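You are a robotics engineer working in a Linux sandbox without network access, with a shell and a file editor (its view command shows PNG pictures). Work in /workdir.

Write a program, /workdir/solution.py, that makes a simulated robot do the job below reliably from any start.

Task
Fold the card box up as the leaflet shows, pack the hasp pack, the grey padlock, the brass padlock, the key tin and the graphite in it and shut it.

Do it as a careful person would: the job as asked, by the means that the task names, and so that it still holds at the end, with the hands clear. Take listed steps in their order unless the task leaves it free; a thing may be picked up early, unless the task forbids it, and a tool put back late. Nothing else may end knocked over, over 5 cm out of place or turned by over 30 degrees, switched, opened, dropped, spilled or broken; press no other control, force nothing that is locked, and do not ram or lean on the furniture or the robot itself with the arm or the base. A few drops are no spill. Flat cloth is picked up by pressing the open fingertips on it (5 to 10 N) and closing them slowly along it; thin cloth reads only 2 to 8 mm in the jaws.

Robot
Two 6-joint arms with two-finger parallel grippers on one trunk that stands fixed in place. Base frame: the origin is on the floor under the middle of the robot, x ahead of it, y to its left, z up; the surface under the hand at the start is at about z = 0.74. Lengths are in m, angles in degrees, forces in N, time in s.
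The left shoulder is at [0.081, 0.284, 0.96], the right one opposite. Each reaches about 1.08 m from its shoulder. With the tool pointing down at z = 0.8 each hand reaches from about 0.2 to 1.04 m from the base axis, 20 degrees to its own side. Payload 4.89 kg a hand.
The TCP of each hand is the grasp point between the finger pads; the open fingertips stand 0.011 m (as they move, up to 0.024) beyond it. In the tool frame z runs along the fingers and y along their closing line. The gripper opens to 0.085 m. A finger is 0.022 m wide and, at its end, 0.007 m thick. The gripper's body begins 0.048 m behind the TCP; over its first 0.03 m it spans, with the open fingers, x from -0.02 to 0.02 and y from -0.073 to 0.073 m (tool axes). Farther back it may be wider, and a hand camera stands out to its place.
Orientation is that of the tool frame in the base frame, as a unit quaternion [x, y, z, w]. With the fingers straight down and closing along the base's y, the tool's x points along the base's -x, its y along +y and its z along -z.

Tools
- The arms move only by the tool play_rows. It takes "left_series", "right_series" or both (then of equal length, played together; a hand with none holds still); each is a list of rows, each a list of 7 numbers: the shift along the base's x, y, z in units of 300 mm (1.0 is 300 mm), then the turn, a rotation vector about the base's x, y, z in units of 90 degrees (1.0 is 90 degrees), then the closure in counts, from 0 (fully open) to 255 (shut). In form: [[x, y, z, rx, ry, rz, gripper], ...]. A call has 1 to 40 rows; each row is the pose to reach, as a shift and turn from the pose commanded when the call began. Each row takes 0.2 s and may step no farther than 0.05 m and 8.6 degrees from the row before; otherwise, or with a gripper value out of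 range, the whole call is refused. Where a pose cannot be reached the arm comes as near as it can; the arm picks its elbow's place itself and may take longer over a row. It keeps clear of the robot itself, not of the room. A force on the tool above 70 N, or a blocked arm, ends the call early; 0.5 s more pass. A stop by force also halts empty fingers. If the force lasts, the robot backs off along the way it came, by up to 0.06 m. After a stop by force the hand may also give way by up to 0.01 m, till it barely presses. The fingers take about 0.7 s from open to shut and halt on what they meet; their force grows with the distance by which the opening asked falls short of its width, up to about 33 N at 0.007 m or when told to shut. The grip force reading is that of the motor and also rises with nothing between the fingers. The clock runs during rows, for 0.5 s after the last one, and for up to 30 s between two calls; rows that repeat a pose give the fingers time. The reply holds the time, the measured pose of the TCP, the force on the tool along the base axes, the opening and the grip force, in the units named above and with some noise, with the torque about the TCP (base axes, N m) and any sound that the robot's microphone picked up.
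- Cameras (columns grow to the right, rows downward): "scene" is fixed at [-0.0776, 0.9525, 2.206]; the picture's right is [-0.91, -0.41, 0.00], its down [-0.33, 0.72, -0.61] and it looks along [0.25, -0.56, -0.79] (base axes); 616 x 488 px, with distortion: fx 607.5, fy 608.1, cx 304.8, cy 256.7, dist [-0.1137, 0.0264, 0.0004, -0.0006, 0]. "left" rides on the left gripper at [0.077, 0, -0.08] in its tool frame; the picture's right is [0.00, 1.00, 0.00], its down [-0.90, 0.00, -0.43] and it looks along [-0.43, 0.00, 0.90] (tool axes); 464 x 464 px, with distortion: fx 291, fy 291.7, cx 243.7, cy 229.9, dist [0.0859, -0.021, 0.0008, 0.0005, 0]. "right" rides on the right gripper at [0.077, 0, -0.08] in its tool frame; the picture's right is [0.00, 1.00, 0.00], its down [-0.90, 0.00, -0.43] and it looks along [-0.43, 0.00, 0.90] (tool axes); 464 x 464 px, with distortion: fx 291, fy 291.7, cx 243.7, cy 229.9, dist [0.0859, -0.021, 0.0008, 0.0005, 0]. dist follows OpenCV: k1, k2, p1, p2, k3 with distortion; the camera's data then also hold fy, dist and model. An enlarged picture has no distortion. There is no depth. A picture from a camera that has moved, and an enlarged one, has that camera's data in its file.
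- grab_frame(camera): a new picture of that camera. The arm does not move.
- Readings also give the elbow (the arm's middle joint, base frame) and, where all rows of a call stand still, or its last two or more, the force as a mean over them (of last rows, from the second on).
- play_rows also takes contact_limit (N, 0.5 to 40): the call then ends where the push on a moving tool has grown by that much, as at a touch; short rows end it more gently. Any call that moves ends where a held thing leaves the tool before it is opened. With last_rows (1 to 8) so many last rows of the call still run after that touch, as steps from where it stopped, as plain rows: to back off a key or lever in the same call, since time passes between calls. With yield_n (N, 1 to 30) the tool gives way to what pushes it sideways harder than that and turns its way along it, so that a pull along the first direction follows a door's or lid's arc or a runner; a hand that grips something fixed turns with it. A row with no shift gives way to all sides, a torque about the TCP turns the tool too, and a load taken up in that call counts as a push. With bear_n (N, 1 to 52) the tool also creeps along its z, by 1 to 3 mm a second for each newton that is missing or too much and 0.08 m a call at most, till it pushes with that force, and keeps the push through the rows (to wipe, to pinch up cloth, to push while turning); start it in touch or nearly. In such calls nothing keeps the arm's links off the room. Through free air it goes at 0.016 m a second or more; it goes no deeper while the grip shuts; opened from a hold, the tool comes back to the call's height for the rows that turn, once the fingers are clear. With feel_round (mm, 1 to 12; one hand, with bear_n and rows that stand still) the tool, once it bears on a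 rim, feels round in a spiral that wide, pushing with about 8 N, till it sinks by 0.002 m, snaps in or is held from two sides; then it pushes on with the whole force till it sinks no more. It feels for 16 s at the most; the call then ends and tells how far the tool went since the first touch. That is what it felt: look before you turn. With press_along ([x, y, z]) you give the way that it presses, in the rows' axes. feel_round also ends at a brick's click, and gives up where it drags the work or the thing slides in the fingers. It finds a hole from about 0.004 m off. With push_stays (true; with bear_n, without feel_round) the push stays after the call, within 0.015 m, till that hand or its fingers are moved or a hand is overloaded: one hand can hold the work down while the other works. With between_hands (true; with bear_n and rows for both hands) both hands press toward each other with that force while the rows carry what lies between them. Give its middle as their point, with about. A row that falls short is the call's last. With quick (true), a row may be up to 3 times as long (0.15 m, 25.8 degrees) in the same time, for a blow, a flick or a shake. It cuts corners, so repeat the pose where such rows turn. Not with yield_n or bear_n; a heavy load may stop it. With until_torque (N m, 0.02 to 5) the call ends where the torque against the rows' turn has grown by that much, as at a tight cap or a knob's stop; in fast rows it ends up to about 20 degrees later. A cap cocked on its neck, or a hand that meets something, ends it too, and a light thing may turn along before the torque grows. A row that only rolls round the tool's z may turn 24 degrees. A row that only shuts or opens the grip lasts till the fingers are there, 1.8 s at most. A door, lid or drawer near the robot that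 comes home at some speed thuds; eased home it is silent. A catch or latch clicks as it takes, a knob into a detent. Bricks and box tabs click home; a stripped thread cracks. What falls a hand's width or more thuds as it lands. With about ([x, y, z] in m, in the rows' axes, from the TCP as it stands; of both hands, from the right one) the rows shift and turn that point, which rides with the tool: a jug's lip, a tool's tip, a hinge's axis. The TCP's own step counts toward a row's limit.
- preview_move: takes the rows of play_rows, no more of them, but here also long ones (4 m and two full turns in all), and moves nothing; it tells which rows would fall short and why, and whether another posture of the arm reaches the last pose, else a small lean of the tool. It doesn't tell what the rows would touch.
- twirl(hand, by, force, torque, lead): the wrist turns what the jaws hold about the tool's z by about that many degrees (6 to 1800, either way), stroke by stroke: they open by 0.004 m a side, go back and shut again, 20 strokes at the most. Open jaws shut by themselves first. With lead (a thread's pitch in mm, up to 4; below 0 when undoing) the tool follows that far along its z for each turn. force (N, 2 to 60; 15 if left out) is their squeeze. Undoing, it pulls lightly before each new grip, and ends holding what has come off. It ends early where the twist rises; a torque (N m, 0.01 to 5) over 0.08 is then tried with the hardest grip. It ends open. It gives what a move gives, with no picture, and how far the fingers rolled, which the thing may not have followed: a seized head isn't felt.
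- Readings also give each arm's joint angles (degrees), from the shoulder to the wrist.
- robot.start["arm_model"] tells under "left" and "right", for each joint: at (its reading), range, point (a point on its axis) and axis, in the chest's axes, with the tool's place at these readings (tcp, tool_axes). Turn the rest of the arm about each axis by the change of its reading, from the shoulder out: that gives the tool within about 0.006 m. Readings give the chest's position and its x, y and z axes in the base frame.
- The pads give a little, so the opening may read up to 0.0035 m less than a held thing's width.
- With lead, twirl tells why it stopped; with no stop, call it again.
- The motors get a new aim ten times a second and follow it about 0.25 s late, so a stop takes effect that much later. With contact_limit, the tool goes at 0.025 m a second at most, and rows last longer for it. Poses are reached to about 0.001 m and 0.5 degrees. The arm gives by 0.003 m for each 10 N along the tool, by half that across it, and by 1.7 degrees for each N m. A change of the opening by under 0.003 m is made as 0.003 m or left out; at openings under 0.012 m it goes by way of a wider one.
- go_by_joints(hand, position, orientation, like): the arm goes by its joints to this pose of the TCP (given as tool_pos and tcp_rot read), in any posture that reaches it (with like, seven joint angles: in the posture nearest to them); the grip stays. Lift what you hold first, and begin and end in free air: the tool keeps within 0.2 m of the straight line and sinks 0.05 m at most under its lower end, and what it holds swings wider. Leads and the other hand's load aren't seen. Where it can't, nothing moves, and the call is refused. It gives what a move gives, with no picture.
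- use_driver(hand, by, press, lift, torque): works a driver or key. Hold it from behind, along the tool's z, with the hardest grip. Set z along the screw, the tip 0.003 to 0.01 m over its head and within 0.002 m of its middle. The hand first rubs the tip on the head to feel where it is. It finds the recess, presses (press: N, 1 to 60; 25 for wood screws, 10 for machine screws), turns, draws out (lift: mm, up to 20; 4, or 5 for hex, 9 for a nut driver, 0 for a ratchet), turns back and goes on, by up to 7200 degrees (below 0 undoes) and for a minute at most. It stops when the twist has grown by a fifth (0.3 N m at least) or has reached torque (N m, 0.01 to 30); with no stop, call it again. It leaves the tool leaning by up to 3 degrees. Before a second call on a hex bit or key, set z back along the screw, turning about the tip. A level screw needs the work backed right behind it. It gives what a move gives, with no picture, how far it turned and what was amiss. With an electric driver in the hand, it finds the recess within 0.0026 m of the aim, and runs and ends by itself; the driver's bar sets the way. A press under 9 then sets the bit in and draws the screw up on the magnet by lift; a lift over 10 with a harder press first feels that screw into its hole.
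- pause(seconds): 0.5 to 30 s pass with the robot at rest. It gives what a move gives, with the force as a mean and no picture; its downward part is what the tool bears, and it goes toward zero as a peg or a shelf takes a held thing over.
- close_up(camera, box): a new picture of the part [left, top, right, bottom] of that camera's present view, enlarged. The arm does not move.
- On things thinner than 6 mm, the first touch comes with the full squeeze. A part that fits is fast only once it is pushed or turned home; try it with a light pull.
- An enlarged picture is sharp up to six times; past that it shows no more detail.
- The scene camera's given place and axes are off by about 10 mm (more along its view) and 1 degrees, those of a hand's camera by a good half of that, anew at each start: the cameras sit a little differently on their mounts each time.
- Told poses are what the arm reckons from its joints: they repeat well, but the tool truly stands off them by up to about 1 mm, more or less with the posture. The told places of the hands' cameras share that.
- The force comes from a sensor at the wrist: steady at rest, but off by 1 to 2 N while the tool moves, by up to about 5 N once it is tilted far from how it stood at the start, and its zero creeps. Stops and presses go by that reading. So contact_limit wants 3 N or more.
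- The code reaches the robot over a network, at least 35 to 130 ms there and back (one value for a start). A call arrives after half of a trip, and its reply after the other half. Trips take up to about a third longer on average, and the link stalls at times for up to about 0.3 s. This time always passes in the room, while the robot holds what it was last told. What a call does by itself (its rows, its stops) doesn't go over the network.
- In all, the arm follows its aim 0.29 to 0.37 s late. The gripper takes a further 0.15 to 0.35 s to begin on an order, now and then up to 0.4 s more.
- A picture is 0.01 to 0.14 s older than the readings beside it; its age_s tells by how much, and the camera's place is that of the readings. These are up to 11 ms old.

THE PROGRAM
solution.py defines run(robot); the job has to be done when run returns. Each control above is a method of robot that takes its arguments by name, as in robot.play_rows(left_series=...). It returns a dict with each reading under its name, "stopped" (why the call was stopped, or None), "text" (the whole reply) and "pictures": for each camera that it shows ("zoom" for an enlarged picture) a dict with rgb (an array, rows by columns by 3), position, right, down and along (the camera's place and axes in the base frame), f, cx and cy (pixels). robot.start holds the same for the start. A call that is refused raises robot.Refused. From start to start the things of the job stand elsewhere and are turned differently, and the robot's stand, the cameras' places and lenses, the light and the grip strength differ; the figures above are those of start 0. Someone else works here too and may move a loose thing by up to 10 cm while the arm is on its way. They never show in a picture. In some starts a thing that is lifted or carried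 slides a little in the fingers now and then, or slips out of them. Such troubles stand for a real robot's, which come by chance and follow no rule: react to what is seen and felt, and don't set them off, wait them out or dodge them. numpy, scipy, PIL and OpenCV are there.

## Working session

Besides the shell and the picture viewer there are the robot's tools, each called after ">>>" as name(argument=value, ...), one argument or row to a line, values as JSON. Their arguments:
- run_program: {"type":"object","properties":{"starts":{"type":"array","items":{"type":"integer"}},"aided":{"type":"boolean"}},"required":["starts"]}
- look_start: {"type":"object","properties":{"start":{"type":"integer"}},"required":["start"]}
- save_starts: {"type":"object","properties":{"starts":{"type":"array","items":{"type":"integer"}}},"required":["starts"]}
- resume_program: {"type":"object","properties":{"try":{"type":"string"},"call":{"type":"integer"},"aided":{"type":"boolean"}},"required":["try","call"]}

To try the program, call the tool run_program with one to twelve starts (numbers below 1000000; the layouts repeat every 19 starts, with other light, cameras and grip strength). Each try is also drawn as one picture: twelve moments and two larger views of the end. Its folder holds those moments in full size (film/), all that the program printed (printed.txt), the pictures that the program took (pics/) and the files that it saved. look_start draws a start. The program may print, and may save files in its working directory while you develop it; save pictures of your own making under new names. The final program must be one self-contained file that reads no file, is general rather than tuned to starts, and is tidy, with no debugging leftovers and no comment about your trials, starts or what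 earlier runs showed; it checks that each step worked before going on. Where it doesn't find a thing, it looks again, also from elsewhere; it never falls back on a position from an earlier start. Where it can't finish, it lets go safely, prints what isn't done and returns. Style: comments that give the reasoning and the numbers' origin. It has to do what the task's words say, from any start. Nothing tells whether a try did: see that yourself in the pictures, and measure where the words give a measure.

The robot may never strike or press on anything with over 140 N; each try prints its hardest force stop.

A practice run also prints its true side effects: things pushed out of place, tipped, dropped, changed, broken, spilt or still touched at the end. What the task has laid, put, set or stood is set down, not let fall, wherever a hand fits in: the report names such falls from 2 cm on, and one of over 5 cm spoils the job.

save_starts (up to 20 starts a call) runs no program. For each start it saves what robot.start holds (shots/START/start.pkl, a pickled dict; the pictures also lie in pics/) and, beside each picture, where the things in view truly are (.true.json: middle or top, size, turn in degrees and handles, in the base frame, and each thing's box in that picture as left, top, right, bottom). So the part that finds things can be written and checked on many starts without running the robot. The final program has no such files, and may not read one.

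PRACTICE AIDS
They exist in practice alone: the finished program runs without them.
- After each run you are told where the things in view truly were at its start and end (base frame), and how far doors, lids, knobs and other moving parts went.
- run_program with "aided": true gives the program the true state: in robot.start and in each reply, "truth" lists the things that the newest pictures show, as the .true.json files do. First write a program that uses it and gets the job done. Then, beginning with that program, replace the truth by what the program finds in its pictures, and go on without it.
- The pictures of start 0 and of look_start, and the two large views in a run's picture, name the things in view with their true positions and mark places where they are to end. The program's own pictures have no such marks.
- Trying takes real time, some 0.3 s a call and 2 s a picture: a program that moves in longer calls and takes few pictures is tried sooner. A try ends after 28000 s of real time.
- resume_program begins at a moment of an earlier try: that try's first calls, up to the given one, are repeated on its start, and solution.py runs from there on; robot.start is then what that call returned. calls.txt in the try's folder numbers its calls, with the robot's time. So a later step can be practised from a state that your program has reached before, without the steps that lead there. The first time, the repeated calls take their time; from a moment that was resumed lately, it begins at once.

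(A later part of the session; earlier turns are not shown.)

View /workdir/v/m.png

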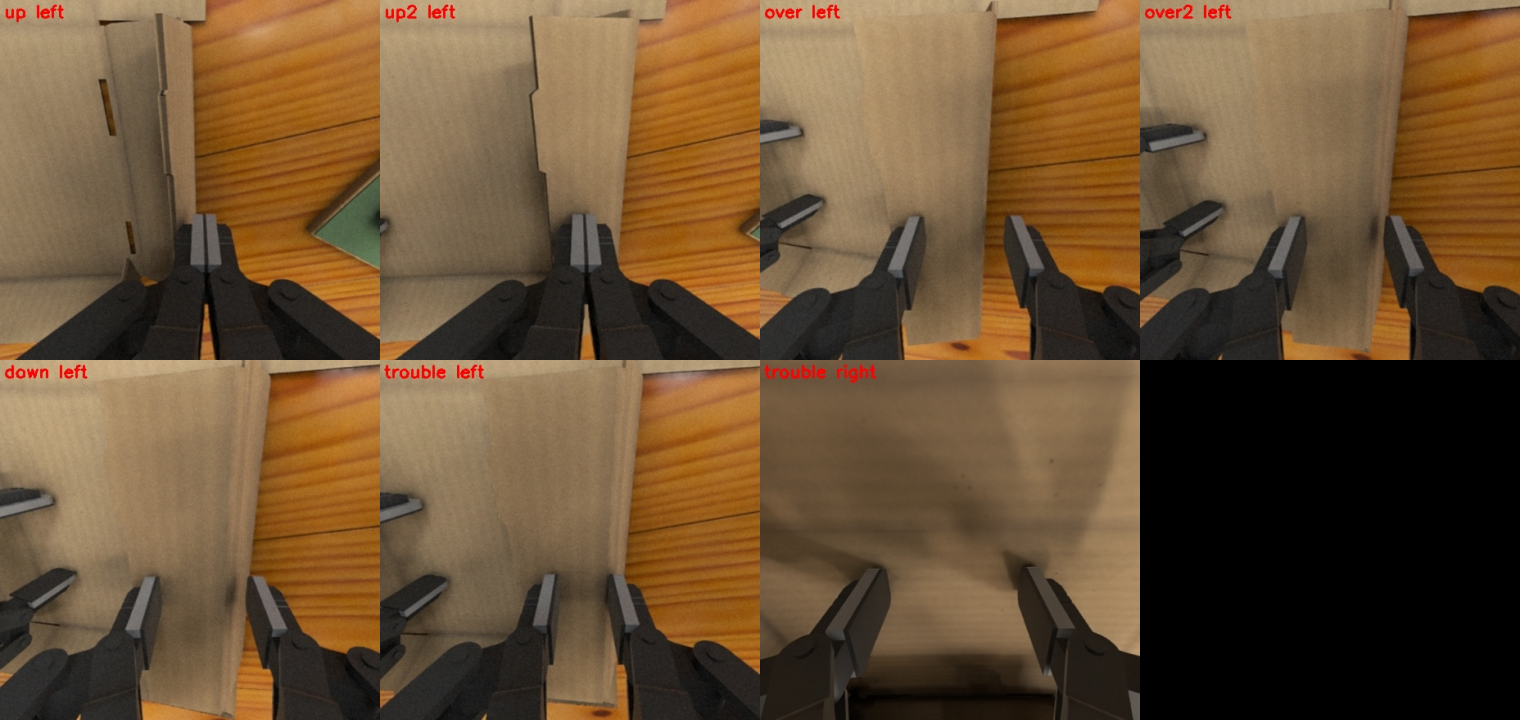

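```bash
cd /workdir; ls; ls src tools; wc -l src/*.py
```

```text
pics
runs
shots
solution.py
src
start0
tools
v
src:
a_kin.py
b_rig.py
dev0.py
dev1.py
e1.py
e2.py
f_job.py
lib0.py
m.py

tools:
build.py
cam.py
grip.py
last.py
  107 src/a_kin.py
  152 src/b_rig.py
   24 src/dev0.py
   46 src/dev1.py
   30 src/e1.py
   13 src/e2.py
  175 src/f_job.py
   46 src/lib0.py
    7 src/m.py
  600 total
```

```bash
cd /workdir; cat src/a_kin.py src/b_rig.py
```

```text
import numpy as np
import cv2
from scipy.spatial.transform import Rotation

HANDS = ("left", "right")
UP = np.array([0.0, 0.0, 1.0])


class Trouble(Exception):
    """A step did not work out and cannot be mended."""


def unit(v):
    v = np.asarray(v, float)
    return v / np.linalg.norm(v)


def turn(rotvec):
    return cv2.Rodrigues(np.asarray(rotvec, float))[0]


def rotvec(matrix):
    return Rotation.from_matrix(matrix).as_rotvec()


def axes(fingers, camera):
    """Tool axes (columns) with z along `fingers` and the hand camera on the side `camera`."""
    z = unit(fingers)
    x = unit(camera - z * np.dot(camera, z))
    return np.column_stack([x, np.cross(z, x), z])


def tip_reach(gap):
    """How far the fingertips stand beyond the TCP: they swing on a 57.5 mm link,
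    from the stated 11 mm when open to 24 mm when shut."""
    return np.sqrt(57.5 ** 2 - (gap / 2 - 5.5) ** 2) - 33.0


def chain(a, b, radius, count):
    return np.column_stack([np.linspace(a, b, count), np.full(count, radius)])


def gripper_balls(gap):
    """Balls (x, y, z, radius; tool frame) that cover the gripper, its camera and its cable box."""
    tip, share = tip_reach(gap), gap / 85
    parts = [chain((0, 0, -190), (0, 0, -85), 42, 5), chain((45, 0, -115), (80, 0, -101), 25, 3),
             chain((-40, 0, -103), (-40, 0, -103), 27, 1)]
    for side in (-1, 1):
        knuckle = (0, side * (gap / 2 + 21), tip - 51)
        parts += [chain((0, side * (gap / 2 + 3), tip - 10), (0, side * (gap / 2 + 3), tip - 40), 11, 3),
                  chain(knuckle, (0, side * (53 + 8 * share), -64 - 24 * share), 14, 4),
                  chain((0, side * (gap / 2 + 6), tip - 52), (0, side * 13, -78), 19, 3)]
    return np.vstack(parts)


class Arm:
    """Kinematics of one arm, from the model that the robot tells at the start."""
    USED = [0, 1, 3, 4, 5, 6]

    def __init__(self, model, chest):
        self.zero = np.radians(model["at"])[self.USED]
        self.range = np.radians(model["range"])[self.USED]
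        self.points = np.array(model["point"])[self.USED] * 1000 + chest
        self.axes = np.array([unit(a) for a in np.array(model["axis"])[self.USED]])
        self.tcp = np.array(model["tcp"]) * 1000 + chest
        self.tool = Rotation.from_matrix(np.array(model["tool_axes"]).T).as_matrix()

    def forward(self, q):
        R, t, points, dirs = np.eye(3), np.zeros(3), [], []
        for point, axis, change in zip(self.points, self.axes, q - self.zero):
            points.append(R @ point + t)
            dirs.append(R @ axis)
            R = R @ turn(axis * change)
            t = points[-1] - R @ point
        return R @ self.tcp + t, R @ self.tool, np.array(points), np.array(dirs)

    def solve(self, p, R, q):
        """Joint angles next to q that give the pose, or None."""
        for _ in range(40):
            at, tool, points, dirs = self.forward(q)
            error = np.r_[(p - at) / 300, cv2.Rodrigues(R @ tool.T)[0].ravel()]
            if np.abs(error).max() < 1e-3:
                return q
            J = np.hstack([np.cross(dirs, at - points) / 300, dirs]).T
            step = np.linalg.solve(J.T @ J + 1e-4 * np.eye(6), J.T @ error)
            q = q + step * min(1, 0.4 / np.abs(step).max())
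        return None

    def within(self, q, margin=np.radians(3)):
        return bool(np.all(q > self.range[:, 0] + margin) and np.all(q < self.range[:, 1] - margin))

    def balls(self, q, gap):
        """Balls (x, y, z, radius; base frame) that cover the arm and its gripper."""
        at, tool, (_, shoulder, elbow, wrist1, wrist2, _), dirs = self.forward(q)
        inward = unit(wrist2 - wrist1)
        upper = elbow + inward * np.dot(shoulder - elbow, inward)
        wrist3 = at - tool[:, 2] * 242
        hand = gripper_balls(gap)
        hand[:, :3] = hand[:, :3] @ tool.T + at
        return np.vstack([chain(shoulder, upper, 60, 8), chain(upper, elbow, 62, 3), chain(elbow, wrist1, 42, 12),
                          chain(wrist1 - inward * 20, wrist2, 42, 5),
                          chain(wrist2 + unit(wrist2 - wrist3) * 25, wrist3, 42, 5),
                          chain(wrist3 - tool[:, 2] * 28, wrist3 + tool[:, 2] * 30, 42, 3), hand])


def ball_gap(a, b):
    return (np.linalg.norm(a[:, None, :3] - b[None, :, :3], axis=2) - a[:, None, 3] - b[None, :, 3]).min()


class Pose:
    """TCP position (mm, base frame), tool axes and jaw opening (mm)."""

    def __init__(self, p, R, gap):
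        self.p, self.R, self.gap = np.asarray(p, float), R, gap

    @property
    def tip(self):
        return self.p + self.R[:, 2] * tip_reach(self.gap)

    def moved(self, shift=(0, 0, 0), gap=None):
        return Pose(self.p + shift, self.R, self.gap if gap is None else gap)


class Rig:
    """Both arms, driven by absolute poses instead of rows."""
    ROW_TURN = np.radians(8.3)      # just under the 8.6 degrees that a row may turn

    def __init__(self, robot):
        self.robot, self.reply = robot, robot.start
        chest = np.array(robot.start["chest position"]) * 1000
        self.arms = {h: Arm(MODEL(robot)[h], chest) for h in HANDS}
        self.aim = {h: self.measured(h) for h in HANDS}
        self.obstacles = []

    def measured(self, hand):
        return Pose(np.array(self.reply[hand + "_tool_pos"]) * 1000,
                    Rotation.from_quat(self.reply[hand + "_tcp_rot"]).as_matrix(), min(self.opening(hand), 85))

    def opening(self, hand):
        return self.reply[hand + "_finger_gap"] * 1000

    def force(self, hand):
        return np.array(self.reply.get(hand + "_mean force", self.reply[hand + "_contact_force"]), float)

    def joints(self, hand):
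        return np.radians(self.reply[hand + "_joint angles"])[Arm.USED]

    def settle(self, hand):
        """Take the measured pose as the aim, after the robot has chosen the aim itself."""
        self.aim[hand] = self.measured(hand).moved(gap=self.aim[hand].gap)

    def line(self, hand, a, b, q, step):
        """Rows from pose a to pose b and their joint angles. The wrist rolls whichever way round
        its last joint allows."""
        arm = self.arms[hand]
        across = np.cross(a.R[:, 2], b.R[:, 2])
        swing = across / max(np.linalg.norm(across), 1e-9) * np.arccos(np.clip(a.R[:, 2] @ b.R[:, 2], -1, 1))
        short = rotvec((turn(swing) @ a.R).T @ b.R)[2]
        for roll in (short, short - np.copysign(2 * np.pi, short)):
            count = max(np.linalg.norm(b.p - a.p) / step, np.hypot(np.linalg.norm(swing), roll) / self.ROW_TURN)
            count = max(1, int(np.ceil(count - 1e-6)))
            poses, angles, now = [], [], q
            for t in np.arange(1, count + 1) / count:
                pose = Pose(a.p + (b.p - a.p) * t, turn(swing * t) @ a.R @ turn(UP * roll * t),
                            a.gap + (b.gap - a.gap) * t)
                now = arm.solve(pose.p, pose.R, now)
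                if now is None or not arm.within(now):
                    break
                poses.append(pose)
                angles.append(now)
            else:
                return poses, angles
        raise Trouble(f"the {hand} arm cannot reach {np.round(b.p)}")

    def plan(self, ways, step, state):
        """Rows (pose and joint angles) for the hands in `ways`, from `state`; all equally many."""
        rows = {}
        for hand, way in ways.items():
            rows[hand] = [state[hand]]
            for goal in way:
                pose, q = rows[hand][-1]
                rows[hand] += zip(*self.line(hand, pose, goal, q, step))
        count = max(map(len, rows.values()))
        return {h: (r + r[-1:] * (count - len(r)))[1:] for h, r in rows.items()}

    def state(self):
        return {h: (self.aim[h], self.joints(h)) for h in HANDS}

    def clearance(self, stages, step=45):
        """The least room (mm) between the arms, or an arm and an obstacle, if these moves were made in turn."""
        state, least = self.state(), np.inf
        for ways in stages:
            for row in zip(*[[(h, r) for r in rows] for h, rows in self.plan(ways, step, state).items()]):
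                state.update(row)
                balls = {h: self.arms[h].balls(q, pose.gap) for h, (pose, q) in state.items()}
                least = min(least, ball_gap(*balls.values()),
                            *[room(balls[h]) for room in self.obstacles for h in ways])
        return least

    def move(self, ways, step=45, rest=0, **options):
        """Run each hand along its list of poses, `step` mm a row, then stand for `rest` rows.
        Gives the robot's reason if it stopped early."""
        room = self.clearance([ways], step)
        if room < 15:
            log("   !! room", round(room))
        if room < 0:
            raise Trouble("there is no room for the arms")
        rows = {h: [pose for pose, _ in r + r[-1:] * rest] for h, r in self.plan(ways, step, self.state()).items()}
        count = max(map(len, rows.values()))
        first = 0
        while first < count:
            last = min(first + 40, count)
            # A call ends before it has turned a hand by half a turn, where a rotation vector flips.
            while any(np.linalg.norm(rotvec(pose.R @ self.aim[h].R.T)) > 2.9
                      for h in rows for pose in rows[h][first:last]):
                last -= 1
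            series = {h + "_series": [self.row(h, pose) for pose in rows[h][first:last]] for h in rows}
            self.reply = self.robot.play_rows(**series, **options)
            self.aim.update({h: rows[h][last - 1] for h in rows})
            if self.reply["stopped"]:
                for h in rows:
                    self.settle(h)
                return self.reply["stopped"]
            first = last
        return None

    def row(self, hand, pose):
        aim = self.aim[hand]
        return [*map(float, (pose.p - aim.p) / 300), *map(float, rotvec(pose.R @ aim.R.T) / (np.pi / 2)),
                int(round(np.clip(255 * (1 - pose.gap / 85), 0, 255)))]


class Frame:
    """The box's own frame: origin on the table under the middle of its floor, y toward the front wall
    and x toward the side that is farther from the robot. The blank is symmetric in x, so a blank that
    lies turned round simply gets a mirrored frame."""

    def __init__(self, x, y, heading, height, mirrored=None):
        self.origin = np.array([x, y, height], float)
        self.heading = heading
        front = np.array([np.cos(heading), np.sin(heading), 0])
        self.mirrored = bool(front[1] < 0) if mirrored is None else mirrored
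        self.axes = np.array([np.cross(front, UP) * (-1 if self.mirrored else 1), front, UP])

    def point(self, p):
        return self.origin + np.asarray(p, float) @ self.axes

    def vector(self, v):
        return np.asarray(v, float) @ self.axes

    def local(self, p):
        return (np.asarray(p, float) - self.origin) @ self.axes.T

    def pose(self, tip, camera, lean=(0, 0), gap=0):
        """The pose with the middle of the fingertips at `tip`, the hand leaning toward x and y by
        `lean` (degrees) and its camera on the side `camera`."""
        fingers = -self.vector([*np.tan(np.radians(lean)), 1])
        R = axes(fingers, self.vector([*camera, 0]))
        return Pose(self.point(tip) - R[:, 2] * tip_reach(gap), R, gap)
```

```bash
cd /workdir; cat src/f_job.py src/dev1.py src/m.py tools/build.py tools/last.py tools/cam.py
```

```text
def sweep(a, b, step):
    return np.radians(np.linspace(a, b, int(abs(b - a) / step) + 2))


class Job:
    def __init__(self, robot):
        self.rig = Rig(robot)
        self.dev = Dev(self)
        self.locate()
        self.front, self.back = HANDS[::-1] if self.box.mirrored else HANDS

    def locate(self):
        self.box = true_frame(truth(self.rig.robot))

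    def go(self, ways, **options):
        stop = self.rig.move(ways, **options)
        if stop:
            raise Trouble(stop)

    def over(self, pose, height=110):
        return pose.moved(UP * max(0, self.box.origin[2] + height - pose.tip[2]))

    def travel(self, goals, height=110):
        """Up, across and down to the goals: together where there is room, else in turn or round each other."""
        up = {h: self.over(self.rig.aim[h], height) for h in goals}
        down = {h: [self.over(goal, height), goal] for h, goal in goals.items()}
        direct = {h: [up[h]] + down[h] for h in goals}
        options = [[direct]]
        if len(goals) == 2:
            options += [[{h: direct[h]} for h in order] for order in (HANDS, HANDS[::-1])]
        for aside in (70, 150):
            out = {h: np.array([0, aside if h == "left" else -aside, 0]) for h in goals}
            options.append([{h: [up[h], up[h].moved(out[h])] for h in goals},
                            {h: [down[h][0].moved(out[h])] for h in goals}, down])
        best, most = None, 0
        for stages in options:
            try:
                room = self.rig.clearance(stages)
            except Trouble:
                continue
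            if room > most + 2:
                best, most = stages, room
            if room > 20:
                break
        if best is None:
            raise Trouble("no free way was found for the arms")
        for ways in best:
            self.go(ways)

    def press(self, hand, newtons=35):
        aim = self.rig.aim[hand]
        down = aim.moved(-UP * (aim.tip[2] - self.box.origin[2] + 2))
        self.go({hand: [down]}, step=4)
        self.go({hand: [down]}, rest=2, bear_n=newtons, push_stays=True)
        self.rig.settle(hand)

    def release(self, hand):
        goal = self.rig.aim[hand].moved(UP * 25)
        if self.rig.move({hand: [goal]}, step=13, rest=1):
            self.go({hand: [goal]}, step=13, rest=1)
        self.rig.settle(hand)

    def flap_pose(self, hinge, out, camera):
        def at(outward, height, gap=0):
            return self.box.pose([*(np.array(hinge) + np.array(out) * outward), height], camera, gap=gap)
        return at

    def pry(self, hand, at, length, angle):
        out = unit(at(1, 0).p - at(0, 0).p)
        reach = length - 7
        zero = self.rig.force(hand)
        self.go({hand: [at(length + 9, 3), at(length + 9, -2)]}, step=3)
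        table = -2 + max(0.3 * (self.rig.force(hand) - zero)[2], 0.5)
        log('   table', table, self.box.axes @ self.rig.force(hand))
        for _ in range(3):
            self.go({hand: [at(5.7 + reach, table - 0.8)]}, step=4)
            push = (self.rig.force(hand) - zero) @ out
            log('   push', round(push, 1), reach, self.box.axes @ self.rig.force(hand))
            if push > 11:
                break
            reach -= min(4, (13 - push) / 1.3)
        self.go({hand: [at(5.7 + reach * np.cos(a), table + (reach + 2) * np.sin(a)) for a in sweep(3, angle, 5)]}, step=8)

    def work(self, hand, at, length, angles):
        r = length - 13

        def inward(a):
            gap = np.interp(np.degrees(a), [30, 90], [55, 24])
            if a <= np.pi / 2:
                return at(length * np.cos(a) + 1.5 * np.sin(a) - gap / 2, max(5, length * np.sin(a) - 12), gap)
            return at(r * np.cos(a) + 1.5 * np.sin(a) - gap / 2, 1.5 + r * np.sin(a) - 1.5 * np.cos(a), gap)

        def outward(a):
            return at(r * np.cos(a) - 1.5 * np.sin(a) + 12, 1.5 + r * np.sin(a) + 1.5 * np.cos(a), 24)

        self.go({hand: [at(length, length - 5), at(length + 12, length - 15), at(length + 12, length - 10, 55),
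                        at(length + 4 - 27.5, length - 10, 55)]}, step=12, rest=1)
        self.dev.show('off')
        way = [inward(a) for a in sweep(0, angles[0], 10)]
        for back, peak in zip(angles[1::2], angles[2::2]):
            self.go({hand: way}, step=12, rest=1)
            self.dev.show('peak', cams=[hand])
            way = [inward(np.radians(110)), outward(np.radians(85))] + [outward(a) for a in sweep(75, back, 12)]
            self.go({hand: way}, step=12, rest=1)
            self.dev.show('back', cams=[hand])
            way = [outward(np.radians(70))] + [inward(a) for a in sweep(90, peak, 12)]
        self.go({hand: way}, step=12, rest=1)
        self.dev.show('peak', cams=[hand])
        self.go({hand: [inward(np.radians(110)), at(0, r, 24), at(0, length + 12, 24)]}, step=12)

    def side(self, s):
        worker, holder = (self.front, self.back)[::s]
        at = self.flap_pose((s * 101.3, s * 25), (s, 0), (0, s))
        self.travel({holder: self.box.pose((-s * 45, -s * 45, 10), (0, -s), (0, -s * 15), 50), worker: at(58.5, 10)})
        self.press(holder)
        self.pry(worker, at, 49.5, 50)
        self.work(worker, at, 49.5, (135, 42, 135))
        self.release(holder)
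        self.dev.show('side')

    def front_wall(self):
        hand = self.front
        at = self.flap_pose((0, 141.3), (0, 1), (-1, 0))
        self.travel({hand: at(61, 10)}, 80)
        self.pry(hand, at, 52, 65)
        self.dev.show('pried')

        def inner(y, z, gap=0, lean=0):
            """The pose with the inner finger's pad tip at y, z."""
            a = np.radians(lean)
            return self.box.pose((0, y + gap / 2 * np.cos(a), z - gap / 2 * np.sin(a)), (-1, 0), (0, lean), gap)

        self.go({hand: [at(48, 48), at(66, 30), at(68, 3)]}, step=12)
        self.dev.show('off')
        self.go({hand: [inner(203, 4), inner(193, 24), inner(174, 47), inner(143, 62)]}, step=10)
        self.dev.show('up', hand)
        self.go({hand: [inner(120, 62), inner(100, 62)]}, step=10)
        self.dev.show('up2', hand)
        self.go({hand: [inner(75, 66, 42, 15)]}, step=10, rest=2)
        self.dev.show('over', hand)
        self.go({hand: [inner(50, 62, 42, 15)]}, step=8)
        self.dev.show('over2', hand)
        self.go({hand: [inner(48, 45, 44, 10)]}, step=8)
        self.dev.show('down', hand)
        self.go({hand: [inner(54, 30, 37, 5), inner(64, 21, 27, 0)]}, step=5, rest=2)
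        self.dev.show('down2', hand)
        self.go({hand: [inner(72, 18, 19), inner(77, 18, 13.5)]}, step=3, rest=3)
        self.dev.show('pinch', hand)
        log(self.rig.opening(hand))
        self.go({hand: [inner(82, 18, 7)]}, step=3, rest=3)
        self.dev.show('pinch2', hand)
        log(self.rig.reply['text'])
        self.go({hand: [inner(70, 18, 30)]}, rest=3)
        self.go({hand: [inner(70, 90, 30)]}, step=20)
        self.dev.show('free', hand)

    def ear(self, hand, s, e, lean):
        def at(a):
            along, normal = np.array([-s * np.sin(a), e * np.cos(a)]), np.array([s * np.cos(a), e * np.sin(a)])
            return self.box.pose([*(np.array([s * 106, e * 86]) + along * 42 + normal * 14.5), 22], (0, e), lean)
        self.travel({hand: at(np.radians(-25))}, 75)
        self.go({hand: [at(a) for a in sweep(-25, 170, 12)]}, step=12, rest=8)
        self.dev.show('ear peak', cams=[hand])
        self.go({hand: [at(a) for a in sweep(170, 75, 20)] + [self.over(at(np.radians(75)), 75)]}, step=20)
        self.dev.show('ear')

    def front_ears(self):
        self.locate()
        self.travel({self.back: self.box.pose((0, -60, 10), (0, -1), (0, -12), 60),
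                     self.front: self.box.pose((0, 140, 110), (0, 1))})
        self.press(self.back)
        for s in (1, -1):
            self.ear(self.front, s, 1, (0, 0))

import pickle, time
np.set_printoptions(precision=1,suppress=True,linewidth=200)
LOG=open('log.txt','w')
def log(*a): print(*a,file=LOG,flush=True)
def MODEL(robot): return robot.start.get('arm_model') or ARM_MODEL
NAMES={'':'base','lid':'lid','lid flap':'tuck'}
def truth(robot,cams=('scene','left','right')):
    d={}
    for c in cams:
        for t in robot.grab_frame(camera=c).get('truth',[]): d[t['name']]=t
    return d
def true_frame(d):
    ps=[];ls=[]
    L={'card box front wall':(0,89),'card box back wall':(0,-89),'card box left side':(101.3,0),'card box right side':(-101.3,0)}
    for n,l in L.items():
        if n in d: ps.append(d[n]['pivot'][:2]); ls.append(l)
    if 'card box' in d: ps.append(d['card box']['centre'][:2]); ls.append((0,0))
    if 'card box lid' in d and 'card box back wall' in d and abs(d['card box back wall']['now'])<3:
        ps.append(d['card box lid']['pivot'][:2]); ls.append((0,-138.4))
        if abs(d['card box lid']['now'])<3: ps.append(d['card box lid']['centre'][:2]); ls.append((0,-222.7))
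    P=np.array(ps)@[1,1j]*1000; Lc=np.array(ls)@[1,1j]
    r=np.sum((P-P.mean())*np.conj(Lc-Lc.mean())); r/=abs(r); o=P.mean()-r*Lc.mean()
    return Frame(o.real,o.imag,np.angle(r)+np.pi/2,740)
class Dev:
    def __init__(s,job): s.job=job; s.k=0; s.known={}
    def show(s,tag,pic=False,cams=('scene','left','right')):
        j=s.job; g=j.rig; d=truth(g.robot,cams); out=[]
        for n,t in d.items():
            if n.startswith('card box') and 'now' in t:
                m=n[9:]; m=NAMES.get(m) or ''.join(w[0] for w in m.split())
                if abs(t['now']-s.known.get(m,0))>.7: out.append(f"{m}={t['now']:.0f}"); s.known[m]=t['now']
        b=d.get('card box'); B=j.box
        pos='' if b is None else f"at{B.local(np.array(b['centre'])*1000)} tilt{b['tilt']}"
        log(f"[{g.reply['clock']:.0f}s]",tag,'FL',B.axes@g.force('left'),'FR',B.axes@g.force('right'),pos,' '.join(out),(g.reply['stopped'] or '')[:90],*[l for l in g.reply['text'].split('\n') if 'sound' in l or 'heard' in l or 'click' in l])
        if pic: s.pic(tag,None if pic is True else pic)
        return d
    def pic(s,tag,cam=None,at=(0,0,30),half=190):
        j=s.job; r=j.rig.robot
        for c in ([cam] if isinstance(cam,str) else cam or ['left','right']):
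            p=r.grab_frame(camera=c)['pictures'][c]; im=p['rgb']
            if c=='scene':
                v=j.box.point(at)/1000-p['position']; z=v@p['along']; u=v@p['right']/z*p['f']+p['cx']; w=v@p['down']/z*p['f']+p['cy']; h=half/1000/z*p['f']
                im=r.close_up(camera='scene',box=[int(max(0,u-h)),int(max(0,w-h*.79)),int(min(616,u+h)),int(min(488,w+h*.79))])['pictures']['zoom']['rgb']
            im=np.array(im); cv2.putText(im,tag+' '+c,(5,22),0,.7,(255,0,0),2)
            cv2.imwrite(f'dbg{s.k:02d}.jpg',im[...,::-1]); s.k+=1

def run(robot):
    j=Job(robot)
    try:
        j.side(-1); j.locate(); j.side(1); j.front_ears(); j.front_wall()
    except Trouble as e:
        log('TROUBLE',e); j.dev.show('trouble',True)
import sys,pickle,glob
st=int(sys.argv[1]) if len(sys.argv)>1 else 17
src=''.join(open(f).read() for f in sorted(glob.glob('/workdir/src/[a-h]_*.py')))
src+=open('/workdir/src/dev1.py').read()
src+='\nARM_MODEL=%r\n'%pickle.load(open(f'/workdir/shots/{st}/start.pkl','rb'))['arm_model']
src+=open('/workdir/src/m.py').read()
compile(src,'s','exec')
open('/workdir/solution.py','w').write(src)
import sys,glob,cv2,numpy as np,os
d=sorted(glob.glob('/workdir/runs/*/'))[-1]
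print(d,len(open(d+'calls.txt').readlines()),'calls'); print(open(d+'log.txt').read())
fs=sorted(glob.glob(d+'dbg*.jpg'))
if len(sys.argv)>1: fs=[fs[int(i)] for i in sys.argv[1:]]
fs=fs[-12:]
if fs:
    c=3 if len(fs)<=6 else 4; w,h=(464,440) if c==3 else (380,360)
    m=np.zeros((h*((len(fs)+c-1)//c),w*min(c,len(fs)),3),np.uint8)
    for k,f in enumerate(fs): m[k//c*h:k//c*h+h,k%c*w:k%c*w+w]=cv2.resize(cv2.imread(f),(w,h),interpolation=cv2.INTER_AREA)
    cv2.imwrite('/workdir/v/m.png',m)
os.system('date')
import numpy as np, cv2
def project(p,P):
    d=P-np.asarray(p['position'])
    x=d@np.asarray(p['right']);y=d@np.asarray(p['down']);z=d@np.asarray(p['along'])
    z=np.where(z>1e-4,z,np.nan)
    x=x/z;y=y/z
    if p.get('dist') is not None:
        k1,k2,p1,p2,k3=p['dist'];r2=x*x+y*y;s=1+k1*r2+k2*r2*r2+k3*r2**3
        x,y=x*s+2*p1*x*y+p2*(r2+2*x*x),y*s+p1*(r2+2*y*y)+2*p2*x*y
        x=np.where(r2<1.6,x,np.nan)
    return np.stack([x*p['f']+p['cx'],y*p.get('fy',p['f'])+p['cy']],-1)
def ortho(pics,o,u,v,W,H):
    g=np.stack(np.meshgrid(np.arange(W),np.arange(H)),-1).astype(np.float32)
    P=o+g[...,:1]*u+g[...,1:]*v
    out=np.zeros((H,W,3),np.uint8)
    for p in pics:
        uv=np.nan_to_num(project(p,P),nan=-10).astype(np.float32)
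        h,w=p['rgb'].shape[:2]
        ok=(uv[...,0]>=0)&(uv[...,1]>=0)&(uv[...,0]<=w-1)&(uv[...,1]<=h-1)
        im=cv2.remap(p['rgb'],uv[...,0],uv[...,1],cv2.INTER_LINEAR)
        out[ok]=im[ok]
    return out
```

View /workdir/start0/pics/000_scene.png

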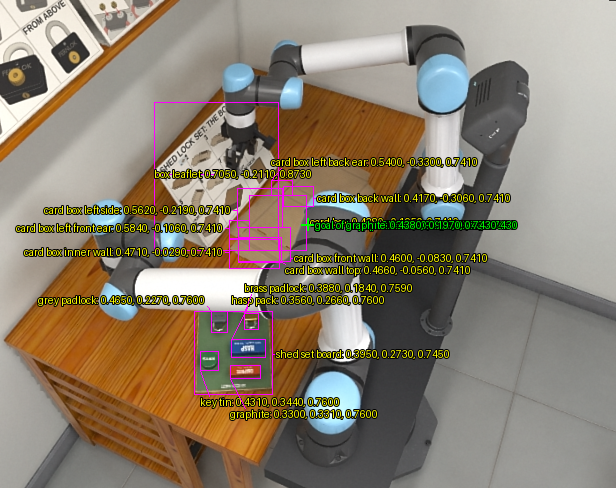

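```bash
cd /workdir; ls -lt v | head -40; ls runs; cat shots/17/pics/*scene*.true.json 2>/dev/null | head -c 5000; ls shots/17 shots/17/pics; nproc; free -g
```

```text
total 4588
-rw-r--r-- 1 agent agent 1264811 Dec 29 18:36 m.png
-rw-r--r-- 1 agent agent 1533139 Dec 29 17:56 blank.png
-rw-r--r-- 1 agent agent 1895804 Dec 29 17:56 leaf.png
002_start2
003_start2
004_start8
005_start8
006_start8
007_start8
008_start8
009_start8
010_start8
011_start8
012_start8
013_start17
014_start17
015_start17
016_start17
{"time_s": 0.0, "things": [{"name": "card box", "centre": [0.435, -0.168, 0.741], "size": [0.203, 0.178, 0.003], "yaw": 166.0, "tilt": 0, "foot_top_z": [0.74, 0.743], "box": [287, 213, 422, 329]}, {"name": "hasp pack", "centre": [0.537, 0.242, 0.76], "size": [0.092, 0.038, 0.018], "yaw": -45.0, "tilt": 0, "foot_top_z": [0.751, 0.769], "box": [153, 362, 178, 420]}, {"name": "card box inside", "top": [0.434, -0.17, 0.743], "size": [0.176, 0.141], "yaw": 166.0}, {"name": "grey padlock", "centre": [0.533, 0.126, 0.76], "size": [0.045, 0.065, 0.018], "yaw": -45.0, "tilt": 0, "foot_top_z": [0.751, 0.769], "box": [197, 329, 233, 356]}, {"name": "brass padlock", "centre": [0.469, 0.186, 0.759], "size": [0.04, 0.059, 0.016], "yaw": -45.0, "tilt": 0, "foot_top_z": [0.751, 0.767], "box": [201, 376, 236, 402]}, {"name": "key tin", "centre": [0.634, 0.193, 0.76], "size": [0.046, 0.046, 0.018], "yaw": -45.0, "tilt": 0, "foot_top_z": [0.751, 0.769], "box": [134, 325, 162, 352]}, {"name": "graphite", "centre": [0.592, 0.286, 0.76], "size": [0.078, 0.026, 0.018], "yaw": -45.0, "tilt": 0, "foot_top_z": [0.751, 0.769], "box": [115, 366, 135, 416]}, {"name": "box leaflet", "centre": [0.832, -0.185, 0.873], "size": [0.42, 0.193, 0.265], "yaw": -89.0, "tilt": 0, "foot_top_z": [0.74, 1.005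], "box": [86, 39, 303, 254]}, {"name": "card box left front ear", "centre": [0.585, -0.088, 0.741], "handles": [[0.581, -0.063, 0.741]], "moves": "turns", "axis": [0.97, -0.25, 0.0], "pivot": [0.579, -0.116, 0.741], "now": -0.0, "shut_open": [90.0, 0.0], "box": [253, 241, 287, 270]}, {"name": "card box left side", "centre": [0.557, -0.199, 0.741], "moves": "turns", "axis": [-0.25, -0.97, 0.0], "pivot": [0.533, -0.193, 0.741], "now": 0.0, "shut_open": [90.0, 0.0], "box": [273, 201, 353, 256]}, {"name": "card box left back ear", "centre": [0.529, -0.309, 0.741], "handles": [[0.514, -0.327, 0.741]], "moves": "turns", "axis": [-0.97, 0.25, 0.0], "pivot": [0.536, -0.283, 0.741], "now": 0.0, "shut_open": [90.0, 0.0], "box": [339, 191, 372, 213]}, {"name": "shed set board", "centre": [0.556, 0.207, 0.745], "size": [0.2, 0.26, 0.011], "yaw": -45.0, "tilt": 0, "foot_top_z": [0.74, 0.751], "box": [95, 312, 253, 440]}, {"name": "card box front wall", "centre": [0.463, -0.058, 0.741], "moves": "turns", "axis": [0.97, -0.25, 0.0], "pivot": [0.457, -0.082, 0.741], "now": -0.0, "shut_open": [90.0, 0.0], "box": [266, 257, 353, 344]}, {"name": "card box wall top", "centre": [0.469, -0.031, 0.741], "moves": "turns", "axis": [0.97, -0.25, 0.0], "pivot": [0.469, -0.034, 0.741], "now": -0.0, "shut_open": [90.0, 0.0], "box": [265, 270, 331, 344]}, {"name": "card box inner wall", "centre": [0.476, -0.004, 0.741], "handles": [[0.48, 0.011, 0.741]], "moves": "turns", "axis": [0.97, -0.25, 0.0], "pivot": [0.47, -0.028, 0.741], "now": -0.0, "shut_open": [90.0, 0.0], "box": [246, 272, 328, 359]}, {"name": "card box back wall", "centre": [0.407, -0.279, 0.741], "moves": "turns", "axis": [-0.97, 0.25, 0.0], "pivot": [0.413, -0.255, 0.741], "now": -0.0, "shut_open": [90.0, 0.0], "box": [354, 202, 440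, 278]}]}shots/17:
pics
start.pkl

shots/17/pics:
000_left.json
000_left.png
000_left.true.json
000_right.json
000_right.png
000_right.true.json
000_scene.json
000_scene.png
000_scene.true.json
2
               total        used        free      shared  buff/cache   available
Mem:               3           0           3           0           0           3
Swap:              0           0           0
```

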